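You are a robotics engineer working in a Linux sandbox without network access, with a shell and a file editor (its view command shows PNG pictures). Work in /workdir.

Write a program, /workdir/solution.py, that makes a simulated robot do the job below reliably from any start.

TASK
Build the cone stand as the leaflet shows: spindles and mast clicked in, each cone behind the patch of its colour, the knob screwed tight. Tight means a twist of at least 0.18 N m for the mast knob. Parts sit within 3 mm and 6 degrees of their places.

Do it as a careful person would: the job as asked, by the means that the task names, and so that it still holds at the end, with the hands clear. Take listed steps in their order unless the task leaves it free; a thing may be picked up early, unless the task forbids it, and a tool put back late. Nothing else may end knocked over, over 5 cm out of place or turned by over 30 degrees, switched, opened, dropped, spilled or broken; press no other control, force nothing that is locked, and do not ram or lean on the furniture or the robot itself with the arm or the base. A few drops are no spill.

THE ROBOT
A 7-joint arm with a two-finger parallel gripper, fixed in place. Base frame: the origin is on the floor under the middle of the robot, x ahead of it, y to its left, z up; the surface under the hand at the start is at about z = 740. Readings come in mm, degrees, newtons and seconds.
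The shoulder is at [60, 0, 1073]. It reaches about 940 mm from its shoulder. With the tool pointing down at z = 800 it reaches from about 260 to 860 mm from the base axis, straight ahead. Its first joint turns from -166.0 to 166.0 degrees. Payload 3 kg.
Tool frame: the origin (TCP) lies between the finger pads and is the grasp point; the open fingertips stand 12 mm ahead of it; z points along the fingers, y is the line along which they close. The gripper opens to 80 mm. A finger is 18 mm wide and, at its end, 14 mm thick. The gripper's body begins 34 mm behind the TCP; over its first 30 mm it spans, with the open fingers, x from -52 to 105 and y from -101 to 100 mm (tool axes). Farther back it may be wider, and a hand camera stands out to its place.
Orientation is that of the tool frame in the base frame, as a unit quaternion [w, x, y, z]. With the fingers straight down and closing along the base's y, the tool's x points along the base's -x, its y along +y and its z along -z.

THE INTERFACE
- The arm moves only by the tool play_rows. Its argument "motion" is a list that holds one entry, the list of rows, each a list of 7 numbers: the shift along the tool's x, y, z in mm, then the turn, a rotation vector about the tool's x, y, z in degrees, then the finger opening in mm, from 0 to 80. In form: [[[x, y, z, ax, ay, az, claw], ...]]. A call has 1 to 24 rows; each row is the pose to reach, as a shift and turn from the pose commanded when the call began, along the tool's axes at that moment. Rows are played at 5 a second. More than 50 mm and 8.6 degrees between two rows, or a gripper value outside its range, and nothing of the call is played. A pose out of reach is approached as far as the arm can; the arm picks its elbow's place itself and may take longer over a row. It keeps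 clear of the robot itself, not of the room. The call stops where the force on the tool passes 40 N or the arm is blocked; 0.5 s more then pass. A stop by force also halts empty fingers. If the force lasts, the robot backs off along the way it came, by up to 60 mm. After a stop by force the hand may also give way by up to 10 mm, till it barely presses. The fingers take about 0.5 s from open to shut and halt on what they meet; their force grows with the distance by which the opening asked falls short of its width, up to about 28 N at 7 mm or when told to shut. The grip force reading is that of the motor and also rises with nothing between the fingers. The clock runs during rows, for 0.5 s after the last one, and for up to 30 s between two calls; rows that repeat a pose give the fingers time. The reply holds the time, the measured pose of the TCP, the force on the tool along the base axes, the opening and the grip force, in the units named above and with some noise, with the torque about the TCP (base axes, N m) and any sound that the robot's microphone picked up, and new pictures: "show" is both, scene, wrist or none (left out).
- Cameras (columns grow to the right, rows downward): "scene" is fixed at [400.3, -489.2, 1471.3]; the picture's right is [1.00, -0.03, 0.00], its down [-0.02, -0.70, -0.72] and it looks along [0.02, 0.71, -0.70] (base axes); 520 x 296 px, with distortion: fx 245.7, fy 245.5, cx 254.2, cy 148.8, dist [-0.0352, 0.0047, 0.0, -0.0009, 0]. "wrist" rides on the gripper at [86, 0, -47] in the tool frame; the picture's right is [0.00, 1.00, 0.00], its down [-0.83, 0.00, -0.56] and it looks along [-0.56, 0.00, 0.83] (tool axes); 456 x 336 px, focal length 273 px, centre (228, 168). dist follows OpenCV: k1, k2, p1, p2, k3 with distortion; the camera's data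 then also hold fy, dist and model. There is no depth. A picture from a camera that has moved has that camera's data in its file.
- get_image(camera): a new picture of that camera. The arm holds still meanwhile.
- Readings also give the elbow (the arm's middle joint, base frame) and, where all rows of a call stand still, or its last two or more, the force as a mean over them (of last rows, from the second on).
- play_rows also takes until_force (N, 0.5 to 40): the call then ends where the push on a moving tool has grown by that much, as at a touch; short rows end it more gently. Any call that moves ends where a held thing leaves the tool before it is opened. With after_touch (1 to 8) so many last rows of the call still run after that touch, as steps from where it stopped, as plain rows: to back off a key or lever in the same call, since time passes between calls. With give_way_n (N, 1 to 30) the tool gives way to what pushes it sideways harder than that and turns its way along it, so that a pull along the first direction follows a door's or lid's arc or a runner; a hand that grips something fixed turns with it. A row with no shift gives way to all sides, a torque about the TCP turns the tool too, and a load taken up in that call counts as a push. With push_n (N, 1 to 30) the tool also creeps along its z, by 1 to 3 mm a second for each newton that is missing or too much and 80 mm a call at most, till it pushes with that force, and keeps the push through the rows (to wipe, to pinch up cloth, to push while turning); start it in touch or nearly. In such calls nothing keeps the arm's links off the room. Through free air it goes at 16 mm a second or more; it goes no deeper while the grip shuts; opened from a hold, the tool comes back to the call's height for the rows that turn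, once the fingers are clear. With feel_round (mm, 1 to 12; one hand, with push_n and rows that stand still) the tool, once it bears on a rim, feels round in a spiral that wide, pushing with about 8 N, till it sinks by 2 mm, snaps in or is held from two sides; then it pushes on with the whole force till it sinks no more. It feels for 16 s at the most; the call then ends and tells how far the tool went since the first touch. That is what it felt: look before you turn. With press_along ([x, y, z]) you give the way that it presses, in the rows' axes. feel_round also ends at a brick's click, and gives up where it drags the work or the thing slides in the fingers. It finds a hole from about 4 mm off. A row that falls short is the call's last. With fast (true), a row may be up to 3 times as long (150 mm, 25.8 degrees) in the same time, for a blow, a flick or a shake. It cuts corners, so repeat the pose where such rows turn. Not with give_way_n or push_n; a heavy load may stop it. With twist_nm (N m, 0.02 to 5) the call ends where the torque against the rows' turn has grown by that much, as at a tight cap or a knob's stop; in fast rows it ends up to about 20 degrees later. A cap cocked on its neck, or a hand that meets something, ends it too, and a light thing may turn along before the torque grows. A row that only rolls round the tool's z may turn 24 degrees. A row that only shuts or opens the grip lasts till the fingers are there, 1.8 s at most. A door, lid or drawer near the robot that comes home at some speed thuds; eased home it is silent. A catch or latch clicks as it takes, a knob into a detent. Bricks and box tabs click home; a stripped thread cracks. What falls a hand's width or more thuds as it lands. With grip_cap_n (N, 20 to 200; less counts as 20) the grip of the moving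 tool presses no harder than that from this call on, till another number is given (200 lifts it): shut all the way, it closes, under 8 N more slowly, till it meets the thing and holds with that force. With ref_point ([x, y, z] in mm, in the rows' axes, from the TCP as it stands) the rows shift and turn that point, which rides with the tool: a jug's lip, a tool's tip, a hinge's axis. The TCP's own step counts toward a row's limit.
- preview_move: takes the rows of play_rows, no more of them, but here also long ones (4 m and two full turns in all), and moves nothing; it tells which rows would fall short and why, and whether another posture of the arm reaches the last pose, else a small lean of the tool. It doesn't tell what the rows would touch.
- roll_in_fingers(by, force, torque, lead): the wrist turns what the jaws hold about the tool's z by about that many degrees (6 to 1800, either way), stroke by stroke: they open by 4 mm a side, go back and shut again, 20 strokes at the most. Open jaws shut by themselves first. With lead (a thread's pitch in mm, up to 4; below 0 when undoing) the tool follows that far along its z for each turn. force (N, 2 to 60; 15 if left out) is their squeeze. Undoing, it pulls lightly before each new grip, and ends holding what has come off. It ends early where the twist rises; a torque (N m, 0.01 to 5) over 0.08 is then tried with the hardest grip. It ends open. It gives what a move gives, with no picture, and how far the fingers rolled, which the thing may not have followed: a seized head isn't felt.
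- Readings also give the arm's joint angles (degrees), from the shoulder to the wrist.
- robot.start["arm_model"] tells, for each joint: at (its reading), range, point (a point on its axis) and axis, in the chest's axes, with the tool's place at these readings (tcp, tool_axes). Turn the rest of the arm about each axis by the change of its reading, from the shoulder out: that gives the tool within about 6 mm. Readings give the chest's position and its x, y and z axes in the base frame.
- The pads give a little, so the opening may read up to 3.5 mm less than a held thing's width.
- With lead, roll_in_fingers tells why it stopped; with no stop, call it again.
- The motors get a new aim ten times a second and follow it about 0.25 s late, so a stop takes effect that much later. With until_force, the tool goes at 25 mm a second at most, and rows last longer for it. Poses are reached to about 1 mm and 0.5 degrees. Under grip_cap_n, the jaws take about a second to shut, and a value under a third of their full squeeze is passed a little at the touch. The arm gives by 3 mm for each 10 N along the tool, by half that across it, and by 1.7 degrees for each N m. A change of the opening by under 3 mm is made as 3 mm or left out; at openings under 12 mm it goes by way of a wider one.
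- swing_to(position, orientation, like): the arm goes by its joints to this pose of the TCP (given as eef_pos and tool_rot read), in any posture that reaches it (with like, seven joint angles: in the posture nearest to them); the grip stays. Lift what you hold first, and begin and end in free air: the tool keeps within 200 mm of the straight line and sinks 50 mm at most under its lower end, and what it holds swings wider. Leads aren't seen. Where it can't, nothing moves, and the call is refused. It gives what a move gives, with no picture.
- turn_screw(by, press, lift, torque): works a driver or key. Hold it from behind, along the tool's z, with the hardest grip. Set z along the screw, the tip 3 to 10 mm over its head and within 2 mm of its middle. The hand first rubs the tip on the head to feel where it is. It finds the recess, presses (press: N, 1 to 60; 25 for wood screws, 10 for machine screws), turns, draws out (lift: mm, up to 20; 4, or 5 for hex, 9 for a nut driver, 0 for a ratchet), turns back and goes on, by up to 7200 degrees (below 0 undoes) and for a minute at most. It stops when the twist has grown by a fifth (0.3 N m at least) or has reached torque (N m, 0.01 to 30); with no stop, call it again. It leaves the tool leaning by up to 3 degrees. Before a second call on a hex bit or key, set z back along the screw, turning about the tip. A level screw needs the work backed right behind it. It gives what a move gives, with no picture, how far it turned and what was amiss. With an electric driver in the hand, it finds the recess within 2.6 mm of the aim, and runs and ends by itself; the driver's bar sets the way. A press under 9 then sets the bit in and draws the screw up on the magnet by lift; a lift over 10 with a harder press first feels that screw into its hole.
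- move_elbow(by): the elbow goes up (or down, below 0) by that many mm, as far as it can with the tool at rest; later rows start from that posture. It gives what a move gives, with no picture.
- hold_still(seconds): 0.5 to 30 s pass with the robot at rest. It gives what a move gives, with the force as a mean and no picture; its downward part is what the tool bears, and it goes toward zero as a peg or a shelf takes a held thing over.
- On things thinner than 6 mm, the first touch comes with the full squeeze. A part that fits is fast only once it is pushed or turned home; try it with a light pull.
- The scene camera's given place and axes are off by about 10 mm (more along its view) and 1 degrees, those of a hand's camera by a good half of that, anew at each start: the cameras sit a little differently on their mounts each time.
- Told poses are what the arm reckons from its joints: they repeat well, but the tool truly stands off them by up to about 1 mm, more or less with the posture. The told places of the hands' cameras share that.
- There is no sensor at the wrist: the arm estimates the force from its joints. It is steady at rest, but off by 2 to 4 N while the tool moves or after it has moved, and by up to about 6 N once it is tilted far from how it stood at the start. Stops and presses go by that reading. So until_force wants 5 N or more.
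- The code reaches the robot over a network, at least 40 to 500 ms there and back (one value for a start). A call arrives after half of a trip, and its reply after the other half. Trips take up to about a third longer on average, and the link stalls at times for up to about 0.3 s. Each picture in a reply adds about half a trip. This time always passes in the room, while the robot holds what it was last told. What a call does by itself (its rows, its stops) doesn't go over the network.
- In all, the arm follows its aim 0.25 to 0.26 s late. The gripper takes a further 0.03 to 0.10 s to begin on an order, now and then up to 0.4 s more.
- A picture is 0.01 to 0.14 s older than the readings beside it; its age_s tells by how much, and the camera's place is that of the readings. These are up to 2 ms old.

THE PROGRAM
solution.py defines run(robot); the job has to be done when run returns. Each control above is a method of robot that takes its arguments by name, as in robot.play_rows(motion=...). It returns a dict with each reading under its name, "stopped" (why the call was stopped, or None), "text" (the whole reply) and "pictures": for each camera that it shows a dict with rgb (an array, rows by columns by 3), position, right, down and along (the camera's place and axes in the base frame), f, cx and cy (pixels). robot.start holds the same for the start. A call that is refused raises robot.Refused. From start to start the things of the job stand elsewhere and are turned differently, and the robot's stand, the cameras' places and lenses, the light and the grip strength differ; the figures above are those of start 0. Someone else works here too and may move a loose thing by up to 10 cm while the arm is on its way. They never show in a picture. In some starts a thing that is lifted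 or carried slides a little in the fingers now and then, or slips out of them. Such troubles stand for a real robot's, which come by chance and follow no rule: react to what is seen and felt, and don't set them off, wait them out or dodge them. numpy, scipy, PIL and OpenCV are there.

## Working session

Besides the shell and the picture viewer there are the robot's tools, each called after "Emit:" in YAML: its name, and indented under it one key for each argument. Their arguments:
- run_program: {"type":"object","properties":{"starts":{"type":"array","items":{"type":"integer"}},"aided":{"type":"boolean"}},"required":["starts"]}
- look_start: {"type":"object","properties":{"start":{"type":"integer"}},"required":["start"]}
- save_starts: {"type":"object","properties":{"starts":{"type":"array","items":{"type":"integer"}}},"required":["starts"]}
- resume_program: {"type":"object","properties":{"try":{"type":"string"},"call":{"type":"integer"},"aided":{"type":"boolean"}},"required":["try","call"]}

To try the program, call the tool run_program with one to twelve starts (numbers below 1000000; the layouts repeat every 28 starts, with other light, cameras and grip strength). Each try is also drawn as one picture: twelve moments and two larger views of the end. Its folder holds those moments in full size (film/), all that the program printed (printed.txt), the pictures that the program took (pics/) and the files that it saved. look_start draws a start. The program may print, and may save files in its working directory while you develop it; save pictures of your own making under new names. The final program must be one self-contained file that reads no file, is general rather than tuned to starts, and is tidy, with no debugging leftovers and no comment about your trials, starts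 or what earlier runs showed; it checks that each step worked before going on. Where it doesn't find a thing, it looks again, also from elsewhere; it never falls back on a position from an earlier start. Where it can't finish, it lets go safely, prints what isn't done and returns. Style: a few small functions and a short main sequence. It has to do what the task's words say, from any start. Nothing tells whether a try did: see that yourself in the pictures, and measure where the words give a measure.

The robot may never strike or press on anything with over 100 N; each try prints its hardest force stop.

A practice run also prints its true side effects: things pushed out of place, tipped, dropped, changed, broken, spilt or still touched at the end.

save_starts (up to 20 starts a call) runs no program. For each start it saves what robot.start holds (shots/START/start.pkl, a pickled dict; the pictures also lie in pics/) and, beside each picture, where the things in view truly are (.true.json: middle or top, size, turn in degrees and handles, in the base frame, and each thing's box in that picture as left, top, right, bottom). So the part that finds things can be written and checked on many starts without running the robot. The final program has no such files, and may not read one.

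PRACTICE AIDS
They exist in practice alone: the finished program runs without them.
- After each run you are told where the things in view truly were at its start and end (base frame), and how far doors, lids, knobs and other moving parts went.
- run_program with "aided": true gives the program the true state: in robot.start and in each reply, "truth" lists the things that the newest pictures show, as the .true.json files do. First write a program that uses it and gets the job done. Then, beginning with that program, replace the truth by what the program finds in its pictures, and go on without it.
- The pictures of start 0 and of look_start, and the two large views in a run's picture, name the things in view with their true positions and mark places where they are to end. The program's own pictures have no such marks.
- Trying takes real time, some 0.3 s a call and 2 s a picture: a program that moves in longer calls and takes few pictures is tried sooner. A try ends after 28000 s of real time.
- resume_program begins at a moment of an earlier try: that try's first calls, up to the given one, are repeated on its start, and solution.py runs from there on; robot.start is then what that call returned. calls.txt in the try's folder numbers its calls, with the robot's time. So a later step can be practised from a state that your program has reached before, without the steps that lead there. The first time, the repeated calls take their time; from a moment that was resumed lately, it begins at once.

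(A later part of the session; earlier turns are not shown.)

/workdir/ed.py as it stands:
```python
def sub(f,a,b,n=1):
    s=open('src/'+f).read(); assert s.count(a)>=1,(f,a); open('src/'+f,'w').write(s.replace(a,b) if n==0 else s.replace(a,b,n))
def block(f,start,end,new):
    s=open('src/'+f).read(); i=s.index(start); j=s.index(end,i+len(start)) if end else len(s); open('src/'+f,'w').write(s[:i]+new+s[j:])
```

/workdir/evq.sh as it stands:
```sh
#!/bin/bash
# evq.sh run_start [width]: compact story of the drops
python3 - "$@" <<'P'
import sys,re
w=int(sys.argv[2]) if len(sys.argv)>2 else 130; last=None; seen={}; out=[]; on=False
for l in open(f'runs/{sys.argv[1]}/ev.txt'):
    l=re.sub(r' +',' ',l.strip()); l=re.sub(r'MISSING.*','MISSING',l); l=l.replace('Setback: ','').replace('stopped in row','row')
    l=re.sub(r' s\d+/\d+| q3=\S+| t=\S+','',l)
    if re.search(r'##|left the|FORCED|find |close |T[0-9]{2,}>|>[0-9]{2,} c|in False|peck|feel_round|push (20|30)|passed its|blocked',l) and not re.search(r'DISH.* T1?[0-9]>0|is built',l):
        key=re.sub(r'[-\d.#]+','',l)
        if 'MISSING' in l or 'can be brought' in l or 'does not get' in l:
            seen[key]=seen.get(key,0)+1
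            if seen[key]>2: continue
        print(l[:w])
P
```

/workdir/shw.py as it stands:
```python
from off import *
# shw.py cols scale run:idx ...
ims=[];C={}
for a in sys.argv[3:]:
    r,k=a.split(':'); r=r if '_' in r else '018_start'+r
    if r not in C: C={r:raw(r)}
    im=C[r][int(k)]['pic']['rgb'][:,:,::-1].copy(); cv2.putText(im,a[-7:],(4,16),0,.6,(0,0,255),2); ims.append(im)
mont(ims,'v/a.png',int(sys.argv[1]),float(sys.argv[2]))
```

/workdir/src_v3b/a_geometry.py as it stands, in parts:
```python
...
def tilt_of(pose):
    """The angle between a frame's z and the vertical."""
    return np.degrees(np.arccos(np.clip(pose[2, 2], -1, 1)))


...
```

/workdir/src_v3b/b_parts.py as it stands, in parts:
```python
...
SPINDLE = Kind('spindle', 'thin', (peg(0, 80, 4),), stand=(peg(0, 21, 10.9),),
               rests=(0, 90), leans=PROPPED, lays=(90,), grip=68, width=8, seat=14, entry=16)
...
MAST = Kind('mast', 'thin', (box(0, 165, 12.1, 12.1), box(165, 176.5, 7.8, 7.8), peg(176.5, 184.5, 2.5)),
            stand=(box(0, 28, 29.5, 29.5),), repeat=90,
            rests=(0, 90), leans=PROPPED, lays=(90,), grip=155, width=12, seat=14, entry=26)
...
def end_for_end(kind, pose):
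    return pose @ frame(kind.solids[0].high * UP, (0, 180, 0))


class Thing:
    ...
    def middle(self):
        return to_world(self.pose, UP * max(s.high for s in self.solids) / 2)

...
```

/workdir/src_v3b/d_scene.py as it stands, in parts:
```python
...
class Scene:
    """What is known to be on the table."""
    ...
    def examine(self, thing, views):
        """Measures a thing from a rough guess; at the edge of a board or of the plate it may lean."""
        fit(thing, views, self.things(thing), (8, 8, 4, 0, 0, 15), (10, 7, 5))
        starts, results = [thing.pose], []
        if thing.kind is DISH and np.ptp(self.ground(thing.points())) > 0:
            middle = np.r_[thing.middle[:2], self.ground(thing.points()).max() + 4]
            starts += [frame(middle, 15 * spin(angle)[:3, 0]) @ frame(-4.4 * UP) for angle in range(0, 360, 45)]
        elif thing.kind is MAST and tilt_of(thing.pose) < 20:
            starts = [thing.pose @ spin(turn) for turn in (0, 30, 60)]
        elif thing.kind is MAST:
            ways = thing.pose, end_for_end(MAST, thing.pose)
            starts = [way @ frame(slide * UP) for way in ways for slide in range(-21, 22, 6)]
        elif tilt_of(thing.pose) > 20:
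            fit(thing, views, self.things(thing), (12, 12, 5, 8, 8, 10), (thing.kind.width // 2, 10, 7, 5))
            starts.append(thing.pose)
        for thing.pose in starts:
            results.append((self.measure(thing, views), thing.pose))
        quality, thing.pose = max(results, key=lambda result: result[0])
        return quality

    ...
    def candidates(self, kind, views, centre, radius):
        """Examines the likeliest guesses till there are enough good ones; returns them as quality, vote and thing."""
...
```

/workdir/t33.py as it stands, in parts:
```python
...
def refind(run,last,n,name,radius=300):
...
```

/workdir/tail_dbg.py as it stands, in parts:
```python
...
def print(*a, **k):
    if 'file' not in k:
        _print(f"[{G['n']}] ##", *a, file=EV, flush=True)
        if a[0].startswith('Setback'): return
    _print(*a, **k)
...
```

Emit:
run_program:
  starts: [4,7,14,17,18,19,21,22,23,24,25,26]
  aided: true

```text
start 4: the program ran to its end; ended at 1250 s after 576 calls; force stops 0; side effects: none; picture: runs/019_start4/film.png
truly, at the start (base frame, mm): cone stand base middle [661.0, 321.0, 760.0], turned 57.0 degrees; cone dish middle [339.0, 448.0, 752.0], turned -51.0 degrees; cone holder middle [379.0, 533.0, 765.0], turned 115.0 degrees; overlock cone middle [843.0, 176.0, 798.0], turned -38.0 degrees; cone dish middle [460.0, 313.0, 752.0], turned -7.0 degrees; cone holder middle [550.0, 350.0, 752.0], turned 47.0 degrees; overlock cone middle [782.0, 97.0, 798.0], turned -38.0 degrees; cone dish middle [446.0, 513.0, 752.0], turned 141.0 degrees; cone holder middle [567.0, 419.0, 765.0], turned 134.0 degrees; overlock cone middle [914.0, 120.0, 798.0], turned -38.0 degrees; cone dish middle [469.0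, 603.0, 752.0], turned 118.0 degrees; cone holder middle [547.0, 535.0, 765.0], turned -180.0 degrees; overlock cone middle [852.0, 41.0, 798.0], turned -38.0 degrees; thread guide bar middle [939.0, 30.0, 754.0], turned 52.0 degrees; square mast middle [924.0, 205.0, 840.0], turned -38.0 degrees; mast knob middle [772.0, 12.0, 758.0], turned -38.0 degrees
truly, at the end (base frame, mm): cone stand base middle [660.0, 321.0, 760.0], turned 57.0 degrees; cone dish middle [634.0, 281.0, 774.0], turned -87.0 degrees; cone holder middle [687.0, 361.0, 790.0], turned 83.0 degrees; overlock cone middle [597.0, 222.0, 823.0], turned -20.0 degrees; cone dish middle [686.0, 361.0, 774.0], turned -24.0 degrees; overlock cone middle [635.0, 280.0, 823.0], turned -22.0 degrees; overlock cone middle [688.0, 361.0, 823.0], turned -70.0 degrees; cone dish middle [597.0, 222.0, 774.0], turned 117.0 degrees; overlock cone middle [725.0, 421.0, 823.0], turned -2.0 degrees; thread guide bar middle [661.0, 321.0, 925.0], turned 57.0 degrees; spindle middle [686.0, 362.0, 794.0], turned -59.0 degrees; square mast middle [660.0, 321.0, 846.0], turned -123.0 degrees; mast knob middle [660.0, 321.0, 942.0], turned -20.0 degrees; spindle board middle [488.0, 488.0, 755.0], turned -45.0 degrees; cone board middle [868.0, 86.0, 758.0], turned -38.0 degrees
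The cone stand is built.

start 7: the program ran to its end; ended at 1558 s after 663 calls; force stops 0; side effects: none; picture: runs/019_start7/film.png
truly, at the start (base frame, mm): cone stand base middle [775.0, 323.0, 760.0], turned 34.0 degrees; cone dish middle [305.0, 540.0, 752.0], turned 124.0 degrees; cone holder middle [495.0, 348.0, 757.0], turned 161.0 degrees; overlock cone middle [845.0, 196.0, 798.0], turned -12.0 degrees; cone dish middle [407.0, 414.0, 752.0], turned -45.0 degrees; cone holder middle [475.0, 586.0, 765.0], turned -45.0 degrees; overlock cone middle [788.0, 124.0, 798.0], turned -45.0 degrees; cone dish middle [397.0, 581.0, 752.0], turned -140.0 degrees; cone holder middle [426.0, 641.0, 765.0], turned -88.0 degrees; overlock cone middle [923.0, 131.0, 798.0], turned -45.0 degrees; cone dish middle [511.0, 449.0, 752.0], turned 128.0 degrees; cone holder middle [561.0, 525.0, 765.0], turned -35.0 degrees; overlock cone middle [852.0, 60.0, 798.0], turned -45.0 degrees; thread guide bar middle [937.0, 39.0, 754.0], turned 45.0 degrees; spindle middle [481.0, 671.0, 788.0], turned -45.0 degrees; spindle middle [521.0, 632.0, 788.0], turned -45.0 degrees
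truly, at the end (base frame, mm): cone stand base middle [745.0, 308.0, 760.0], turned 34.0 degrees; cone dish middle [647.0, 243.0, 774.0], turned 60.0 degrees; overlock cone middle [647.0, 243.0, 823.0], turned 11.0 degrees; cone dish middle [844.0, 373.0, 774.0], turned 6.0 degrees; overlock cone middle [705.0, 282.0, 823.0], turned -30.0 degrees; cone dish middle [785.0, 335.0, 774.0], turned 147.0 degrees; overlock cone middle [786.0, 335.0, 823.0], turned -26.0 degrees; cone dish middle [705.0, 281.0, 774.0], turned 107.0 degrees; overlock cone middle [845.0, 374.0, 823.0], turned -80.0 degrees; thread guide bar middle [746.0, 308.0, 925.0], turned 34.0 degrees; square mast middle [745.0, 308.0, 846.0], turned -146.0 degrees; mast knob middle [745.0, 308.0, 942.0], turned -56.0 degrees; cone board middle [873.0, 103.0, 758.0], turned -45.0 degrees
The cone stand is built.

start 14: the program ran to its end; ended at 1327 s after 607 calls; force stops 0; side effects: none; picture: runs/019_start14/film.png
truly, at the start (base frame, mm): cone stand base middle [739.0, 266.0, 760.0], turned 30.0 degrees; cone dish middle [318.0, 392.0, 752.0], turned 52.0 degrees; cone holder middle [341.0, 493.0, 765.0], turned -87.0 degrees; overlock cone middle [861.0, 124.0, 798.0], turned -47.0 degrees; cone dish middle [379.0, 338.0, 752.0], turned 38.0 degrees; cone holder middle [515.0, 368.0, 765.0], turned 65.0 degrees; overlock cone middle [815.0, 63.0, 798.0], turned -157.0 degrees; cone dish middle [456.0, 538.0, 752.0], turned -71.0 degrees; cone holder middle [535.0, 421.0, 765.0], turned -142.0 degrees; overlock cone middle [923.0, 58.0, 798.0], turned -47.0 degrees; cone dish middle [469.0, 405.0, 752.0], turned -45.0 degrees; cone holder middle [623.0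, 420.0, 752.0], turned 73.0 degrees; overlock cone middle [867.0, -2.0, 798.0], turned 169.0 degrees; thread guide bar middle [935.0, -34.0, 754.0], turned 43.0 degrees; spindle middle [482.0, 600.0, 788.0], turned -45.0 degrees; spindle middle [521.0, 561.0, 788.0], turned -45.0 degrees
truly, at the end (base frame, mm): cone stand base middle [739.0, 266.0, 760.0], turned 30.0 degrees; cone dish middle [781.0, 290.0, 774.0], turned 41.0 degrees; overlock cone middle [637.0, 207.0, 823.0], turned -36.0 degrees; cone dish middle [698.0, 242.0, 774.0], turned 7.0 degrees; overlock cone middle [697.0, 242.0, 823.0], turned -146.0 degrees; overlock cone middle [780.0, 292.0, 823.0], turned -11.0 degrees; cone dish middle [636.0, 207.0, 774.0], turned -123.0 degrees; overlock cone middle [842.0, 325.0, 823.0], turned 152.0 degrees; thread guide bar middle [739.0, 266.0, 925.0], turned 31.0 degrees; square mast middle [739.0, 266.0, 846.0], turned 30.0 degrees; mast knob middle [739.0, 266.0, 942.0], turned 101.0 degrees; cone board middle [873.0, 31.0, 758.0], turned -47.0 degrees
The cone stand is built.

start 17: the program ran to its end; ended at 854 s after 325 calls; force stops 0; side effects: none; picture: runs/019_start17/film.png
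truly, at the start (base frame, mm): cone stand base middle [727.0, 316.0, 760.0], turned 66.0 degrees; cone dish middle [340.0, 408.0, 752.0], turned -42.0 degrees; cone holder middle [442.0, 558.0, 765.0], turned -66.0 degrees; overlock cone middle [859.0, 129.0, 798.0], turned -50.0 degrees; cone dish middle [410.0, 301.0, 752.0], turned -105.0 degrees; cone holder middle [488.0, 520.0, 765.0], turned -44.0 degrees; overlock cone middle [782.0, 65.0, 798.0], turned -50.0 degrees; cone dish middle [368.0, 506.0, 752.0], turned -115.0 degrees; cone holder middle [513.0, 320.0, 752.0], turned 62.0 degrees; overlock cone middle [920.0, 70.0, 798.0], turned 136.0 degrees; cone dish middle [438.0, 448.0, 752.0], turned -133.0 degrees; cone holder middle [550.0, 447.0, 765.0], turned -42.0 degrees; overlock cone middle [840.0, -4.0, 798.0], turned -50.0 degrees; thread guide bar middle [923.0, -33.0, 754.0], turned 40.0 degrees; spindle middle [469.0, 608.0, 788.0], turned -42.0 degrees; spindle middle [510.0, 570.0, 788.0], turned -42.0 degrees
truly, at the end (base frame, mm): cone stand base middle [727.0, 316.0, 760.0], turned 66.0 degrees; cone dish middle [340.0, 408.0, 752.0], turned -42.0 degrees; cone holder middle [442.0, 558.0, 765.0], turned -66.0 degrees; overlock cone middle [859.0, 129.0, 798.0], turned -50.0 degrees; cone dish middle [410.0, 301.0, 752.0], turned -105.0 degrees; cone holder middle [488.0, 520.0, 765.0], turned -44.0 degrees; overlock cone middle [782.0, 65.0, 798.0], turned -50.0 degrees; cone dish middle [368.0, 506.0, 752.0], turned -115.0 degrees; cone holder middle [513.0, 320.0, 752.0], turned 62.0 degrees; overlock cone middle [920.0, 70.0, 798.0], turned 136.0 degrees; cone dish middle [438.0, 448.0, 752.0], turned -133.0 degrees; cone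 holder middle [550.0, 447.0, 765.0], turned -42.0 degrees; overlock cone middle [840.0, -4.0, 798.0], turned -50.0 degrees; thread guide bar middle [923.0, -33.0, 754.0], turned 40.0 degrees; spindle middle [728.0, 281.0, 758.0], turned 35.0 degrees; spindle middle [708.0, 272.0, 794.0], turned -76.0 degrees
Stopped: too many setbacks. Not done: spindle, dish, dish, dish, dish, holder, holder, holder, holder, cone, cone, cone, cone, mast, guide bar, knob

start 18: the program ran to its end; ended at 1267 s after 569 calls; force stops 0; side effects: none; picture: runs/019_start18/film.png
truly, at the start (base frame, mm): cone stand base middle [704.0, 267.0, 760.0], turned -128.0 degrees; cone dish middle [258.0, 389.0, 752.0], turned 126.0 degrees; cone holder middle [401.0, 514.0, 765.0], turned -94.0 degrees; overlock cone middle [795.0, 103.0, 798.0], turned -22.0 degrees; cone dish middle [377.0, 288.0, 752.0], turned 27.0 degrees; cone holder middle [296.0, 450.0, 765.0], turned -122.0 degrees; overlock cone middle [729.0, 46.0, 798.0], turned -50.0 degrees; cone dish middle [352.0, 427.0, 752.0], turned -39.0 degrees; cone holder middle [527.0, 351.0, 752.0], turned -140.0 degrees; overlock cone middle [855.0, 41.0, 798.0], turned 97.0 degrees; cone dish middle [421.0, 370.0, 752.0], turned -39.0 degrees; cone holder middle [453.0, 316.0, 765.0], turned -43.0 degrees; overlock cone middle [788.0, -22.0, 798.0], turned -50.0 degrees; thread guide bar middle [870.0, -51.0, 754.0], turned 40.0 degrees; spindle middle [415.0, 566.0, 788.0], turned -39.0 degrees; spindle middle [459.0, 530.0, 788.0], turned -39.0 degrees
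truly, at the end (base frame, mm): cone stand base middle [704.0, 267.0, 760.0], turned -128.0 degrees; cone dish middle [777.0, 360.0, 774.0], turned 82.0 degrees; overlock cone middle [779.0, 359.0, 823.0], turned 56.0 degrees; cone dish middle [734.0, 305.0, 774.0], turned -4.0 degrees; overlock cone middle [734.0, 305.0, 823.0], turned -30.0 degrees; cone dish middle [675.0, 230.0, 774.0], turned -84.0 degrees; overlock cone middle [675.0, 230.0, 823.0], turned 111.0 degrees; cone dish middle [631.0, 174.0, 774.0], turned -64.0 degrees; cone holder middle [733.0, 305.0, 790.0], turned -64.0 degrees; overlock cone middle [632.0, 174.0, 823.0], turned -25.0 degrees; thread guide bar middle [704.0, 267.0, 925.0], turned 52.0 degrees; square mast middle [704.0, 267.0, 846.0], turned -38.0 degrees; mast knob middle [704.0, 267.0, 942.0], turned -39.0 degrees; cone board middle [812.0, 18.0, 758.0], turned -50.0 degrees
The cone stand is built.

start 19: the program ran to its end; ended at 1366 s after 573 calls; force stops 0; side effects: none; picture: runs/019_start19/film.png
truly, at the start (base frame, mm): cone stand base middle [610.0, 109.0, 760.0], turned -119.0 degrees; cone dish middle [264.0, 322.0, 752.0], turned 15.0 degrees; cone holder middle [514.0, 375.0, 765.0], turned -167.0 degrees; overlock cone middle [807.0, 27.0, 798.0], turned -38.0 degrees; cone dish middle [356.0, 206.0, 752.0], turned 30.0 degrees; cone holder middle [485.0, 177.0, 757.0], turned 64.0 degrees; overlock cone middle [746.0, -53.0, 798.0], turned -38.0 degrees; cone dish middle [395.0, 365.0, 752.0], turned 43.0 degrees; cone holder middle [513.0, 291.0, 765.0], turned 58.0 degrees; overlock cone middle [878.0, -28.0, 798.0], turned -38.0 degrees; cone dish middle [433.0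, 299.0, 752.0], turned -45.0 degrees; cone holder middle [541.0, 332.0, 765.0], turned 34.0 degrees; overlock cone middle [817.0, -108.0, 798.0], turned -38.0 degrees; thread guide bar middle [904.0, -118.0, 754.0], turned 52.0 degrees; spindle middle [446.0, 494.0, 788.0], turned -45.0 degrees; spindle middle [486.0, 455.0, 788.0], turned -45.0 degrees
truly, at the end (base frame, mm): cone stand base middle [610.0, 109.0, 760.0], turned -119.0 degrees; cone dish middle [666.0, 212.0, 774.0], turned 29.0 degrees; overlock cone middle [666.0, 212.0, 823.0], turned -27.0 degrees; cone dish middle [633.0, 151.0, 774.0], turned 13.0 degrees; overlock cone middle [633.0, 152.0, 823.0], turned -17.0 degrees; cone dish middle [586.0, 67.0, 774.0], turned -6.0 degrees; overlock cone middle [586.0, 68.0, 823.0], turned -42.0 degrees; cone dish middle [553.0, 5.0, 774.0], turned -9.0 degrees; overlock cone middle [553.0, 6.0, 823.0], turned -32.0 degrees; thread guide bar middle [610.0, 109.0, 925.0], turned 62.0 degrees; square mast middle [610.0, 109.0, 846.0], turned 61.0 degrees; mast knob middle [610.0, 109.0, 942.0], turned 95.0 degrees; cone board middle [832.0, -63.0, 758.0], turned -38.0 degrees; spindle board middle [417.0, 346.0, 755.0], turned -45.0 degrees
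The cone stand is built.

start 21: the program ran to its end; ended at 1232 s after 575 calls; force stops 0; side effects: none; picture: runs/019_start21/film.png
truly, at the start (base frame, mm): cone stand base middle [677.0, 267.0, 760.0], turned 24.0 degrees; cone dish middle [333.0, 516.0, 749.0], turned 124.0 degrees; cone holder middle [454.0, 549.0, 765.0], turned -40.0 degrees; overlock cone middle [835.0, 127.0, 798.0], turned -36.0 degrees; cone dish middle [351.0, 409.0, 752.0], turned -160.0 degrees; cone holder middle [474.0, 319.0, 765.0], turned 28.0 degrees; overlock cone middle [776.0, 46.0, 798.0], turned -36.0 degrees; cone dish middle [405.0, 469.0, 752.0], turned -45.0 degrees; cone holder middle [495.0, 471.0, 765.0], turned 25.0 degrees; overlock cone middle [908.0, 74.0, 798.0], turned -36.0 degrees; cone dish middle [469.0, 405.0, 752.0], turned -45.0 degrees; cone holder middle [548.0, 397.0, 765.0], turned -145.0 degrees; overlock cone middle [849.0, -7.0, 798.0], turned -36.0 degrees; thread guide bar middle [936.0, -15.0, 754.0], turned 54.0 degrees; spindle middle [482.0, 600.0, 788.0], turned -45.0 degrees; spindle middle [521.0, 561.0, 788.0], turned -45.0 degrees
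truly, at the end (base frame, mm): cone stand base middle [676.0, 267.0, 760.0], turned 24.0 degrees; cone dish middle [784.0, 315.0, 774.0], turned 59.0 degrees; overlock cone middle [568.0, 218.0, 823.0], turned -12.0 degrees; cone dish middle [720.0, 287.0, 774.0], turned 179.0 degrees; overlock cone middle [633.0, 247.0, 823.0], turned -12.0 degrees; cone dish middle [633.0, 247.0, 774.0], turned -32.0 degrees; overlock cone middle [722.0, 287.0, 823.0], turned -27.0 degrees; cone dish middle [569.0, 218.0, 774.0], turned -88.0 degrees; overlock cone middle [784.0, 315.0, 823.0], turned -26.0 degrees; thread guide bar middle [676.0, 267.0, 925.0], turned 24.0 degrees; square mast middle [676.0, 267.0, 846.0], turned 24.0 degrees; mast knob middle [676.0, 267.0, 942.0], turned -60.0 degrees; spindle board middle [452.0, 453.0, 755.0], turned -45.0 degrees; cone board middle [864.0, 38.0, 758.0], turned -36.0 degrees
The cone stand is built.

start 22: the program ran to its end; ended at 1373 s after 623 calls; force stops 0; side effects: none; picture: runs/019_start22/film.png
truly, at the start (base frame, mm): cone stand base middle [762.0, 292.0, 760.0], turned 45.0 degrees; cone dish middle [297.0, 496.0, 752.0], turned 9.0 degrees; cone holder middle [373.0, 593.0, 765.0], turned -106.0 degrees; overlock cone middle [832.0, 206.0, 798.0], turned -132.0 degrees; cone dish middle [388.0, 436.0, 752.0], turned -50.0 degrees; cone holder middle [409.0, 539.0, 765.0], turned -74.0 degrees; overlock cone middle [779.0, 136.0, 798.0], turned -49.0 degrees; cone dish middle [453.0, 492.0, 752.0], turned -145.0 degrees; cone holder middle [507.0, 559.0, 765.0], turned -50.0 degrees; overlock cone middle [914.0, 134.0, 798.0], turned -49.0 degrees; cone dish middle [501.0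, 345.0, 744.0], turned 158.0 degrees; cone holder middle [429.0, 611.0, 765.0], turned 100.0 degrees; overlock cone middle [838.0, 68.0, 798.0], turned -49.0 degrees; thread guide bar middle [921.0, 41.0, 754.0], turned 41.0 degrees; spindle middle [485.0, 686.0, 788.0], turned -50.0 degrees; spindle middle [521.0, 643.0, 788.0], turned -50.0 degrees
truly, at the end (base frame, mm): cone stand base middle [762.0, 292.0, 760.0], turned 45.0 degrees; cone dish middle [729.0, 259.0, 774.0], turned -77.0 degrees; overlock cone middle [679.0, 208.0, 823.0], turned 149.0 degrees; cone dish middle [846.0, 376.0, 774.0], turned -98.0 degrees; overlock cone middle [728.0, 259.0, 823.0], turned -49.0 degrees; cone dish middle [679.0, 209.0, 774.0], turned -159.0 degrees; overlock cone middle [796.0, 327.0, 823.0], turned -35.0 degrees; cone dish middle [796.0, 326.0, 774.0], turned 115.0 degrees; overlock cone middle [846.0, 376.0, 823.0], turned -65.0 degrees; thread guide bar middle [762.0, 292.0, 925.0], turned 45.0 degrees; square mast middle [762.0, 292.0, 846.0], turned -135.0 degrees; mast knob middle [762.0, 292.0, 942.0], turned -55.0 degrees; cone board middle [862.0, 109.0, 758.0], turned -49.0 degrees
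The cone stand is built.

start 23: the program ran to its end; ended at 1305 s after 605 calls; force stops 0; side effects: none; picture: runs/019_start23/film.png
truly, at the start (base frame, mm): cone stand base middle [665.0, 351.0, 760.0], turned 36.0 degrees; cone dish middle [262.0, 444.0, 752.0], turned -38.0 degrees; cone holder middle [399.0, 603.0, 765.0], turned -49.0 degrees; overlock cone middle [792.0, 150.0, 798.0], turned 90.0 degrees; cone dish middle [312.0, 368.0, 751.0], turned -109.0 degrees; cone holder middle [457.0, 322.0, 757.0], turned -114.0 degrees; overlock cone middle [743.0, 75.0, 798.0], turned -41.0 degrees; cone dish middle [343.0, 495.0, 752.0], turned -171.0 degrees; cone holder middle [429.0, 376.0, 765.0], turned -91.0 degrees; overlock cone middle [877.0, 91.0, 798.0], turned -41.0 degrees; cone dish middle [421.0, 452.0, 752.0], turned -49.0 degrees; cone holder middle [511.0, 508.0, 765.0], turned -45.0 degrees; overlock cone middle [811.0, 16.0, 798.0], turned -41.0 degrees; thread guide bar middle [897.0, 0.0, 754.0], turned 49.0 degrees; spindle middle [449.0, 645.0, 788.0], turned -49.0 degrees; spindle middle [485.0, 603.0, 788.0], turned -49.0 degrees
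truly, at the end (base frame, mm): cone stand base middle [665.0, 350.0, 760.0], turned 36.0 degrees; cone dish middle [704.0, 378.0, 774.0], turned -74.0 degrees; overlock cone middle [570.0, 281.0, 823.0], turned 109.0 degrees; cone dish middle [761.0, 419.0, 774.0], turned 68.0 degrees; overlock cone middle [626.0, 322.0, 823.0], turned -16.0 degrees; cone dish middle [627.0, 323.0, 774.0], turned 161.0 degrees; overlock cone middle [705.0, 380.0, 823.0], turned -63.0 degrees; cone dish middle [570.0, 281.0, 774.0], turned -55.0 degrees; overlock cone middle [761.0, 418.0, 823.0], turned -71.0 degrees; thread guide bar middle [665.0, 351.0, 925.0], turned 36.0 degrees; square mast middle [665.0, 350.0, 846.0], turned -54.0 degrees; mast knob middle [665.0, 350.0, 942.0], turned 138.0 degrees; spindle board middle [408.0, 500.0, 755.0], turned -49.0 degrees
The cone stand is built.

start 24: the program ran to its end; ended at 1286 s after 595 calls; force stops 0; side effects: none; picture: runs/019_start24/film.png
truly, at the start (base frame, mm): cone stand base middle [688.0, 325.0, 760.0], turned -158.0 degrees; cone dish middle [263.0, 488.0, 751.0], turned 83.0 degrees; cone holder middle [493.0, 595.0, 765.0], turned 162.0 degrees; overlock cone middle [835.0, 207.0, 798.0], turned -45.0 degrees; cone dish middle [357.0, 446.0, 752.0], turned -85.0 degrees; cone holder middle [489.0, 361.0, 757.0], turned 39.0 degrees; overlock cone middle [765.0, 136.0, 798.0], turned -45.0 degrees; cone dish middle [405.0, 540.0, 752.0], turned -45.0 degrees; cone holder middle [510.0, 424.0, 765.0], turned -163.0 degrees; overlock cone middle [899.0, 143.0, 798.0], turned -45.0 degrees; cone dish middle [469.0, 476.0, 752.0], turned -45.0 degrees; cone holder middle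 [423.0, 622.0, 765.0], turned -5.0 degrees; overlock cone middle [828.0, 72.0, 798.0], turned -45.0 degrees; thread guide bar middle [913.0, 51.0, 754.0], turned 45.0 degrees; spindle middle [482.0, 671.0, 788.0], turned -45.0 degrees; spindle middle [521.0, 631.0, 788.0], turned -45.0 degrees
truly, at the end (base frame, mm): cone stand base middle [688.0, 325.0, 760.0], turned -158.0 degrees; cone dish middle [797.0, 370.0, 774.0], turned -103.0 degrees; overlock cone middle [798.0, 370.0, 823.0], turned -14.0 degrees; cone dish middle [733.0, 343.0, 774.0], turned -120.0 degrees; overlock cone middle [734.0, 344.0, 823.0], turned -35.0 degrees; cone dish middle [644.0, 307.0, 774.0], turned -54.0 degrees; overlock cone middle [645.0, 307.0, 823.0], turned -111.0 degrees; cone dish middle [579.0, 280.0, 774.0], turned -79.0 degrees; overlock cone middle [579.0, 281.0, 823.0], turned -31.0 degrees; thread guide bar middle [688.0, 325.0, 925.0], turned 22.0 degrees; square mast middle [688.0, 325.0, 846.0], turned 22.0 degrees; mast knob middle [688.0, 325.0, 942.0], turned -62.0 degrees; cone board middle [849.0, 115.0, 758.0], turned -45.0 degrees; spindle board middle [453.0, 523.0, 755.0], turned -45.0 degrees
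The cone stand is built.

start 25: the program ran to its end; ended at 1803 s after 875 calls; force stops 0; side effects: none; picture: runs/019_start25/film.png
truly, at the start (base frame, mm): cone stand base middle [740.0, 273.0, 760.0], turned 34.0 degrees; cone dish middle [276.0, 365.0, 752.0], turned 133.0 degrees; cone holder middle [477.0, 252.0, 757.0], turned -2.0 degrees; overlock cone middle [796.0, 105.0, 798.0], turned -43.0 degrees; cone dish middle [342.0, 284.0, 752.0], turned -153.0 degrees; cone holder middle [399.0, 532.0, 765.0], turned 129.0 degrees; overlock cone middle [740.0, 28.0, 798.0], turned 115.0 degrees; cone dish middle [354.0, 462.0, 752.0], turned 162.0 degrees; cone holder middle [479.0, 440.0, 765.0], turned -45.0 degrees; overlock cone middle [861.0, 43.0, 798.0], turned -43.0 degrees; cone dish middle [413.0, 335.0, 752.0], turned 166.0 degrees; cone holder middle [519.0, 400.0, 765.0], turned -45.0 degrees; overlock cone middle [792.0, -29.0, 798.0], turned -43.0 degrees; thread guide bar middle [878.0, -48.0, 754.0], turned 47.0 degrees; square mast middle [879.0, 127.0, 840.0], turned -43.0 degrees; mast knob middle [709.0, -51.0, 758.0], turned -43.0 degrees
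truly, at the end (base frame, mm): cone stand base middle [740.0, 273.0, 760.0], turned 34.0 degrees; overlock cone middle [643.0, 207.0, 823.0], turned -62.0 degrees; cone dish middle [642.0, 207.0, 774.0], turned -156.0 degrees; overlock cone middle [701.0, 245.0, 823.0], turned 148.0 degrees; cone dish middle [700.0, 246.0, 774.0], turned 149.0 degrees; overlock cone middle [781.0, 300.0, 823.0], turned -57.0 degrees; cone dish middle [780.0, 299.0, 774.0], turned 90.0 degrees; overlock cone middle [839.0, 339.0, 823.0], turned -111.0 degrees; thread guide bar middle [740.0, 273.0, 925.0], turned 34.0 degrees; square mast middle [740.0, 273.0, 846.0], turned -56.0 degrees; mast knob middle [740.0, 273.0, 942.0], turned -42.0 degrees; cone board middle [812.0, 14.0, 758.0], turned -43.0 degrees
The cone stand is built.

start 26: the program ran to its end; ended at 1362 s after 585 calls; force stops 0; side effects: none; picture: runs/019_start26/film.png
truly, at the start (base frame, mm): cone stand base middle [652.0, 333.0, 760.0], turned 68.0 degrees; cone dish middle [321.0, 463.0, 752.0], turned 6.0 degrees; cone holder middle [434.0, 649.0, 765.0], turned 17.0 degrees; overlock cone middle [817.0, 194.0, 798.0], turned 113.0 degrees; cone dish middle [402.0, 371.0, 752.0], turned -66.0 degrees; cone holder middle [475.0, 586.0, 765.0], turned -45.0 degrees; overlock cone middle [769.0, 125.0, 798.0], turned -44.0 degrees; cone dish middle [370.0, 573.0, 752.0], turned -106.0 degrees; cone holder middle [515.0, 546.0, 765.0], turned -45.0 degrees; overlock cone middle [906.0, 142.0, 798.0], turned 76.0 degrees; cone dish middle [506.0, 400.0, 750.0], turned 48.0 degrees; cone holder middle [551.0, 468.0, 765.0], turned -12.0 degrees; overlock cone middle [834.0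, 62.0, 798.0], turned -44.0 degrees; thread guide bar middle [922.0, 56.0, 754.0], turned -130.0 degrees; spindle middle [481.0, 671.0, 788.0], turned -45.0 degrees; spindle middle [521.0, 632.0, 788.0], turned -45.0 degrees
truly, at the end (base frame, mm): cone stand base middle [652.0, 333.0, 760.0], turned 68.0 degrees; cone dish middle [697.0, 443.0, 774.0], turned -16.0 degrees; overlock cone middle [607.0, 224.0, 823.0], turned 116.0 degrees; cone dish middle [670.0, 378.0, 774.0], turned -67.0 degrees; overlock cone middle [634.0, 289.0, 823.0], turned -40.0 degrees; cone dish middle [634.0, 289.0, 774.0], turned -91.0 degrees; overlock cone middle [669.0, 378.0, 823.0], turned 88.0 degrees; cone dish middle [607.0, 224.0, 774.0], turned -22.0 degrees; overlock cone middle [697.0, 442.0, 823.0], turned 6.0 degrees; thread guide bar middle [652.0, 333.0, 925.0], turned -112.0 degrees; square mast middle [652.0, 333.0, 846.0], turned -112.0 degrees; mast knob middle [652.0, 333.0, 942.0], turned -17.0 degrees; spindle board middle [452.0, 523.0, 755.0], turned -45.0 degrees; cone board middle [855.0, 105.0, 758.0], turned -44.0 degrees
The cone stand is built.
```

```bash
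cd /workdir && for s in 4 7 14 17 18 19 21 22 23 24 25 26; do echo "== $s $(tail -1 runs/019_start$s/ev.txt) elbow $(grep -c elbow runs/019_start$s/ev.txt)"; ./evq.sh 019_start$s 120 | grep -v "is built" | head -$([ $s = 17 -o $s = 25 ] && echo 34 || echo 9); done
```

```text
== 4 [577] end 1249.9 82 elbow 3
[321] HOLDER at[549.1 351.8 753.1] T96>0 c16.3 lean21/75 r604/-75>579/65 d45 tw0
== 7 [664] end 1557.9 106 elbow 5
[189] row 4: the held thing left the tool; the commande [351.9, 546.0, 806.6] F [-0.2, 1.8, -0.8] gap 0.0
[189] ## the dish is not where it was.
[202] find dish #43 ['[320.5 540.5 752.7] T8 true[-0.5 0.5 -0.7] T0']
[214] close dish #47 q0.90 [320.3 540.5 753. ] T0
[319] push 8 {'feel_round': 3} [ 1.5 2. -49. ] F after [-1.9, -0.5, 0.3] clicked False
== 14 [608] end 1327.4 88 elbow 2
[272] push 8 {'feel_round': 3} [ -1.7 -0.4 -59.3] F after [-1.6, -1.4, 1.2] clicked False
[325] HOLDER at[624.2 419.4 753.4] T96>0 c11.2 lean16/80 r706/111>612/115 d15 tw0
[357] push 8 {'feel_round': 3} [ -0.6 1.9 -61.1] F after [-3.9, -2.6, 1.6] clicked False
[560] push 8 {'feel_round': 3} [ -0.9 1.1 -11.5] F after [0.1, 0.0, -0.9] clicked False
== 17 [326] end 854.0 245 elbow 3
[123] row 16: the held thing left the tool; the command thud [706.4, 277.1, 921.3] F [-0.5, -0.1, 1.2] gap 0.0
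[131] ## the spindle is not where it was.
[143] find spindle #32 ['[718.6 293.7 758.5] T90 true[ 9.4 -12.7 -0.5] T90']
[154] close spindle #36 q0.48 [717.8 294.6 757.8] T89
[154] find spindle #36 ['[669. 515.2 744.5] T90 ']
[164] close spindle #40 q0.55 [669. 514.2 746.4] T90
[187] ## no spindle can be brought to its place.
[198] ## no spindle can be brought to its place.
[324] ## Stopped: too many setbacks. Not done: spindle, dish, dish, dish, dish, holder, holder, holder, holder, cone, co
== 18 [570] end 1267.4 88 elbow 1
[173] ## the dish is not where it was.
[184] find dish #40 ['[306.1 353.7 752.3] T0 true[ 0.9 0.3 -0.3] T0']
[329] HOLDER at[526.5 350.6 752.2] T96>0 c11.1 lean16/80 r586/109>595/124 d15 tw0
== 19 [574] end 1365.9 75 elbow 1
== 21 [576] end 1231.9 74 elbow 0
== 22 [624] end 1373.1 96 elbow 8
== 23 [606] end 1304.5 81 elbow 4
== 24 [596] end 1286.2 85 elbow 3
[253] ## the holder is not where it was.
[264] find holder #50 ['[466.9 300.1 757.9] T0 true[ 0.1 -1.1 -0.9] T0']
== 25 [876] end 1803.3 148 elbow 3
[149] peck (0, 1) 9.9
[153] peck (0, -1) 9.8
[157] peck (1, 0) 10.0
[163] peck (-1, 0) 10.2
[168] peck (1, 1) 10.2
[174] peck (1, -1) 10.3
[179] peck (-1, -1) 10.5
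[185] peck (-1, 1) 11.0
[191] peck (0, 2) 11.1
[197] peck (0, -2) 11.2
[203] peck (2, 0) 11.8
[209] peck (-2, 0) 12.1
[209] in False [ 2.5 -0.8 12.1] [-3.7, 1.4, 0.3]
[224] peck (0, 1) 12.5
[230] peck (0, -1) 12.5
[236] peck (1, 0) 12.9
[242] peck (-1, 0) 12.6
[245] peck (1, 1) 12.7
[250] peck (1, -1) 12.5
[256] peck (-1, -1) 13.1
[260] peck (-1, 1) 13.0
[266] peck (0, 2) 13.0
[272] peck (0, -2) 13.1
[278] peck (2, 0) 13.1
[282] peck (-2, 0) 14.0
[282] in False [ 3.1 -1.1 14. ] [-2.4, -0.5, 0.7]
[311] peck (0, 1) 14.5
[314] peck (0, -1) 14.4
[320] peck (1, 0) 14.7
[326] peck (-1, 0) 14.5
[332] peck (1, 1) 14.6
[338] peck (1, -1) 14.5
[341] peck (-1, -1) 14.7
[347] peck (-1, 1) 14.7
== 26 [586] end 1361.5 82 elbow 4
[511] find guide bar #78 ['[813.4 106.4 754. ] T0 true[ 0.6 0.6 -0. ] T0']
```

```bash
cd /workdir && export OMP_NUM_THREADS=1 && sed -n '/^\[11[0-9]\]/,/^\[187\]/p' runs/019_start17/ev.txt | cut -c1-170 | head -24; echo; sed -n '/^\[11[0-9]\]/,/^\[149\]/p' runs/019_start25/ev.txt | cut -c1-170 | head -24; grep -E "^\[(209|21[0-9]|28[2-9]|29.|30.|3[5-9].|4[0-2].)\]" runs/019_start25/ev.txt | grep -vE "peck|touch" | cut -c1-170 | head -24; python3 shw.py 4 .7 019_start17:{33,34,35,36,37,38,39,40}
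```

```text
[111]   shows_seated spindle #26 q0.74 [0.2 0.  0.4] [-0.1  0.1 -0. ] 
[111] SPINDLE t=214.5 at[468.3 608.7 788.6] T0>0 c0.0 lean0/0 r733/40>703/43 s647/617 d0 tw0 q3=-1.2
[114]   confirm spindle #27 q0.82 [0. 0. 0.] [ 0.  0. -0.] true[ 0.7 -0.7 -0.6] T0
[120]   gap 8.0
[123]     stopped in row 16: the held thing left the tool; the command thud [706.4, 277.1, 921.3] F [-0.5, -0.1, 1.2] gap 0.0
[126]   shows_seated spindle #28 q0.54 [-0.2 -0.2 -0.5] [ 0.1 -1.  -0. ] true[ 20.2   8.3 -36.2] T90
[131] ## Setback: the spindle is not where it was.
[143]   confirm base #32 q0.87 [-0.5 -0.4 -0.1] [0.  0.  0.1] true[-0.3 -0.4 -0.4] T0
[143]   find spindle #32 ['[718.6 293.7 758.5] T90 true[  9.4 -12.7  -0.5] T90']  
[154]   close spindle #36 q0.48 [717.8 294.6 757.8] T89
[154]   find spindle #36 ['[669.  515.2 744.5] T90 ']  
[164]   close spindle #40 q0.55 [669.  514.2 746.4] T90
[164] SPINDLE t=345.6 at[509.7 571.1 788.6] T0>0 c0.0 lean0/0 r727/51>703/43 s641/616 d0 tw0 q3=30.6
[165]   elbow [18.9, 48.9, 30.6, 75.3, -25.7, 62.7, -167.4] [23.8, 47.0, 23.3, 75.6, -19.3, 61.3, -170.3]
[168]   confirm spindle #41 q0.80 [-0.  -0.1  0. ] [0. 0. 0.] true[ 0.3 -1.  -0.6] T0
[174]   gap 8.0
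[179]   hand #42 q0.82/0.82 n1 [ 0. -0.  0.  0.  0. -0.] gap 8.0 true[ 0.3 -0.9 -0.6] T0
[179]   confirm base #42 q0.87 [ 0.4 -0.1  0. ] [ 0.   0.  -0.1] true[-0.7 -0.3 -0.4] T0
[182]   in True [0.3 0.2 1.3] [-1.8, 0.6, 4.8]
[183]     None snap [708.3, 273.1, 822.4] F [-6.2, -0.4, 14.8] gap 8.0
[184]   push 16 {} [-0.1  0.5 -1.1] F after [-3.8, 0.4, 9.5] clicked True
[187]   shows_seated spindle #43 q0.79 [-0.6  0.1 -0.9] [ 0.1  0.1 -0. ] true[ 0.5 -0.5  0.3] T0

[110]   confirm spindle #27 q0.85 [-0.1  0.3  0. ] [0. 0. 0.] true[-0.3  0.5 -0.5] T0
[113]   gap 7.8
[118]   hand #28 q0.83/0.83 n1 [ 0. -0.  0. -0.  0.  0.] gap 7.8 true[ 0.7  0.4 -0.6] T0
[118]   confirm base #28 q0.87 [-0.2  0.1  0.3] [0.  0.  0.1] true[ 0.2  0.8 -0.5] T0
[123]   in True [0.4 0.3 0.9] [-0.9, -0.2, 4.9]
[124]     None snap [700.2, 246.0, 822.5] F [-8.3, -2.8, 16.2] gap 7.8
[125]   push 16 {} [-0.2  0.5 -0.9] F after [-2.4, -0.9, 6.6] clicked True
[128]   shows_seated spindle #29 q0.85 [-0.1 -0.  -1.2] [-0.2 -0.1  0. ] true[0.2 0.6 0.5] T0
[128] SPINDLE t=256.4 at[486.  524.6 788.5] T0>0 c0.0 lean0/0 r676/43>617/44 s590/531 d0 tw0 q3=-6.4
[131]   confirm spindle #30 q0.80 [-0.3  0.2  0. ] [0. 0. 0.] true[ 0.3  0.2 -0.5] T0
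[137]   gap 7.0
[140]   hand #31 q0.79/0.79 n1 [ 0.  0.  0. -0.  0. -0.] gap 7.0 true[ 0.7  0.5 -9.1] T0
[140]   confirm base #31 q0.85 [ 0.  -0.2  0.2] [ 0.  0. -0.] true[ 0.2  1.  -0.7] T0
[143]     stopped in row 11: touch; the commanded pose now lies on the  [642.1, 206.0, 832.9] F [-1.1, 0.6, 3.5] gap 7.0
[149]     stopped in row 11: touch; the commanded pose now lies on the  [641.7, 204.8, 833.1] F [-0.2, -1.0, 1.3] gap 7.0
[209]   in False [ 2.5 -0.8 12.1] [-3.7, 1.4, 0.3]
[214]   hand #32 q0.79/0.79 n1 [ 0.  0.  0. -0.  0. -0.] gap 6.8 true[ -0.4   0.8 -12.7] T1
[214]   confirm base #32 q0.85 [-0.2 -0.1 -0.1] [0.  0.  0.1] true[ 0.4  1.1 -0.6] T0
[282]   in False [ 3.1 -1.1 14. ] [-2.4, -0.5, 0.7]
[290]   hand #33 q0.79/0.79 n1 [ 0.  0.  0. -0.  0. -0.] gap 6.8 true[  0.8  -0.  -13.9] T1
[292]   hand #34 q0.77/0.77 n1 [ 0.  0.  0. -0.  0. -0.] gap 6.8 true[ -0.4   0.8 -13.7] T1
[294]   hand #35 q0.79/0.79 n1 [ 0.  0.  0. -0.  0. -0.] gap 6.8 true[ -0.5   0.1 -13.4] T1
[296]   hand #36 q0.77/0.77 n1 [ 0.  0.  0. -0.  0. -0.] gap 6.8 true[ -0.4  -0.5 -13.6] T1
[296]   confirm base #36 q0.87 [ 0.4  0.2 -0.2] [ 0.   0.  -0.1] true[ 0.   1.  -0.5] T0
[300]   hand #37 q0.77/0.77 n1 [ 0.  0.  0. -0.  0. -0.] gap 6.8 true[ -0.1   1.  -13.6] T1
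[300]   confirm base #37 q0.86 [-0.3  0.3  0.1] [0. 0. 0.] true[ 0.4  0.6 -0.6] T0
[369]   in False [ 3.  -1.2 15.1] [-1.5, 0.0, 1.8]
[370] ## Setback: the spindle does not go in.
[373]   hand #38 q0.75/0.75 n1 [ 0.  0.  0. -0.  0. -0.] gap 6.8 true[ -1.    0.9 -14.5] T1
[386]   confirm spindle #42 q0.47 [ 0.3  0.4 -0. ] [-0.  0. -0.] true[  0.    0.5 -36.8] T0
[386]   confirm base #42 q0.82 [ 0.1 -0.3  0. ] [0. 0. 0.] true[ 0.3  0.9 -0.6] T0
[386]   find spindle #42 ['[538.2 576.2 748.2] T91 true[-52.2 -51.2  39.8] T0']  
[387]   elbow [20.6, 30.3, 37.0, 91.9, -19.6, 64.4, -168.3] [29.4, 27.7, 26.0, 92.1, -13.1, 63.2, -172.1]
[399]   close spindle #46 q0.56 [540.4 580.1 744.6] T90
[399] ## Setback: no spindle can be brought to its place.
[402]   elbow [29.6, 43.5, 30.7, 72.0, -21.9, 70.1, -169.5] [37.1, 41.1, 19.2, 72.4, -13.3, 68.6, -173.5]
[412]   confirm spindle #50 q0.48 [-0.1  0.1 -0. ] [ 0.   0.  -3.5] true[-54.2 -55.3  43.4] T0
[412]   confirm base #50 q0.82 [ 0.6 -0.6  0.1] [ 0.   0.  -0.1] true[-0.3  1.4 -0.6] T0
[412]   find spindle #50 ['[485.8 524.7 788.4] T0 true[ 0.2  0.3 -0.4] T0']  
```

View /workdir/v/a.png

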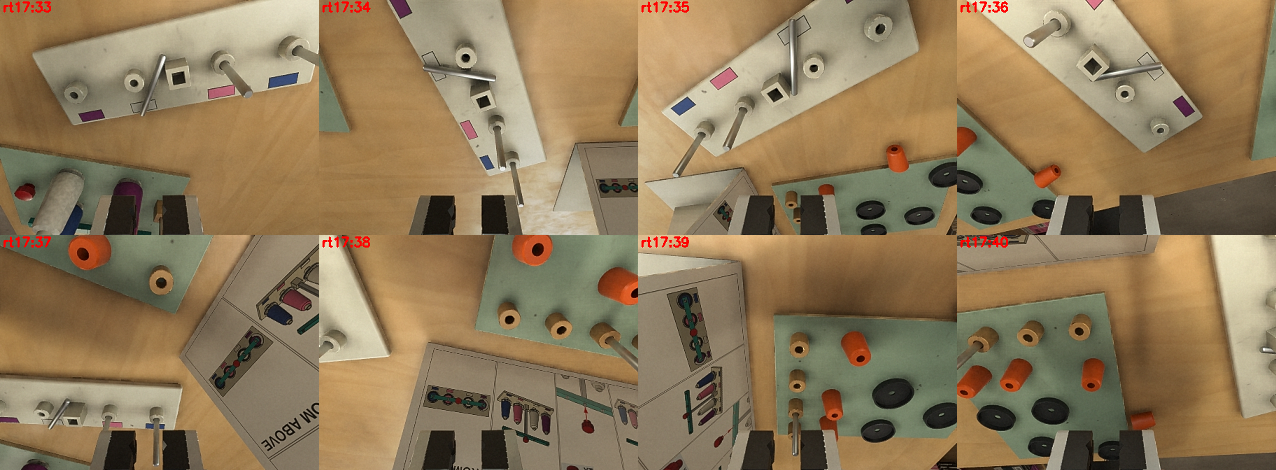

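```bash
cd /workdir && export OMP_NUM_THREADS=1 && grep -h "peck" runs/018_*/ev.txt | awk '{print $NF}' | tr '\n' ' '; echo; grep -h "in True" runs/019_*/ev.txt runs/018_*/ev.txt | sed 's/.*in True *\[ *//; s/\].*//' | awk '{print int($3+.5)}' | sort -n | uniq -c | tr '\n' ';' | tr -s ' '; echo; grep -hE "close (spindle|mast)" runs/01[89]_*/ev.txt | cut -c1-80 | head -30
python3 - <<'E'
from ed import *
sub('d_scene.py','''        elif thing.kind is MAST:
            ways = thing.pose, end_for_end(MAST, thing.pose)
''','''        elif thing.kind.stand and tilt_of(thing.pose) > 20:
            ways = [thing.pose] + [end_for_end(MAST, thing.pose)] * (thing.kind is MAST)
''')
E
cat > t35.py <<'E'
from t33 import *
Scene.find_missing=lambda *a:[]
for a in (('019_start25',42,4,'spindle'),('019_start17',32,4,'spindle'),('019_start17',36,4,'spindle'),('019_start17',40,4,'spindle')):
    sc,V,_,c=refind(*a)
    if a[1]!=42: sc.fixed=[t for t in sc.fixed if not (t.kind is SPINDLE and tilt_of(t.pose)>20)]
    t0=time.time(); print([f'q{q:.2f} v{v:.2f} {t.middle.round()} T{tilt_of(t.pose):.0f}' for q,v,t in sc.candidates(SPINDLE,V,c,300)[:3]],round(time.time()-t0))
E
python3 t35.py | cut -c1-170
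```

```text
13.2 -1.2 1.6 -1.0 16.1 16.3 1.4 
 87 0; 62 1; 33 2; 1 4; 11 5; 1 6; 1 10; 3 14; 19 15; 6 16; 4 17; 22 18; 3 19; 1 20; 2 21; 1 22; 1 24; 3 27; 2 29; 42 30; 10 31; 1 32; 5 33; 5 36; 3 39; 2 42; 5 45; 1 46; 2 47; 2 48; 2 49;
[95]   close spindle #30 q0.68 [612.4 437.6 744.6] T90
[583]   close mast #129 q0.48 [112.2 362.6 742.5] T90
[675]   close mast #161 q0.14 [248.7   9.9 742.5] T90
[163]   close spindle #41 q0.52 [724.6 571.7 744.7] T90
[290]   close spindle #76 q0.82 [688.2 290.2 758.7] T90
[707]   close mast #156 q0.83 [778.6 281.8 770.7] T80
[768]   close mast #173 q0.85 [467.5 493.  754.5] T90
[620]   close mast #126 q0.84 [833.7 189.8 746.7] T90
[114]   close spindle #32 q0.69 [587.5 425.7 745.2] T90
[203]   close spindle #58 q0.70 [667.5 111.2 759.2] T90
[451]   close mast #82 q0.80 [928.9 297.7 751.7] T94
[94]   close spindle #29 q0.57 [745.9 632.2 744.3] T90
[580]   close mast #133 q0.54 [571.4 769.8 738.4] T91
[589]   close mast #137 q0.56 [665.8 698.7 738.1] T90
[616]   close mast #145 q0.60 [631.1 728.5 736.7] T91
[674]   close mast #165 q0.57 [680.2 694.  736.6] T89
[698]   close mast #173 q0.62 [632.3 728.4 736.6] T91
[721]   close mast #181 q0.58 [678.7 695.6 736.7] T90
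[771]   close mast #197 q0.60 [664.4 704.7 737.4] T88
[828]   close mast #217 q0.54 [648.2 715.3 737.5] T89
[954]   close mast #261 q0.58 [644.2 720.1 745.9] T92
[141]   close spindle #35 q0.66 [552.9 545.6 746.2] T80
[154]   close spindle #36 q0.48 [717.8 294.6 757.8] T89
[164]   close spindle #40 q0.55 [669.  514.2 746.4] T90
[399]   close spindle #46 q0.56 [540.4 580.1 744.6] T90
[422]   close spindle #54 q0.74 [486.  524.3 786.4] T1
019_start25 42 spindle [] 0s ['([486.0, 525.0, 788.0], 0)', '([700.0, 246.0, 794.0], 0)']
['q0.71 v0.50 [486. 525. 792.] T0', 'q0.33 v0.50 [564. 446. 789.] T0', 'q0.29 v0.50 [446. 565. 789.] T0'] 0
019_start17 32 spindle [] 0s ['([510.0, 570.0, 788.0], 0)', '([728.0, 281.0, 758.0], 90)']
['q0.75 v0.57 [727. 281. 758.] T91', 'q0.72 v0.38 [663. 522. 743.] T90', 'q0.61 v0.32 [742. 526. 745.] T90'] 4
019_start17 36 spindle [] 0s ['([510.0, 570.0, 788.0], 0)', '([728.0, 281.0, 758.0], 90)']
['q0.64 v0.38 [669. 517. 745.] T90', 'q0.59 v0.35 [752. 536. 745.] T90', 'q0.57 v0.28 [719. 515. 742.] T91'] 19
019_start17 40 spindle [] 0s ['([510.0, 570.0, 788.0], 0)', '([728.0, 281.0, 758.0], 90)']
['q0.73 v0.34 [728. 280. 759.] T90', 'q0.42 v0.50 [559. 527. 793.] T1', 'q0.53 v0.23 [706. 311. 796.] T1'] 26
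```

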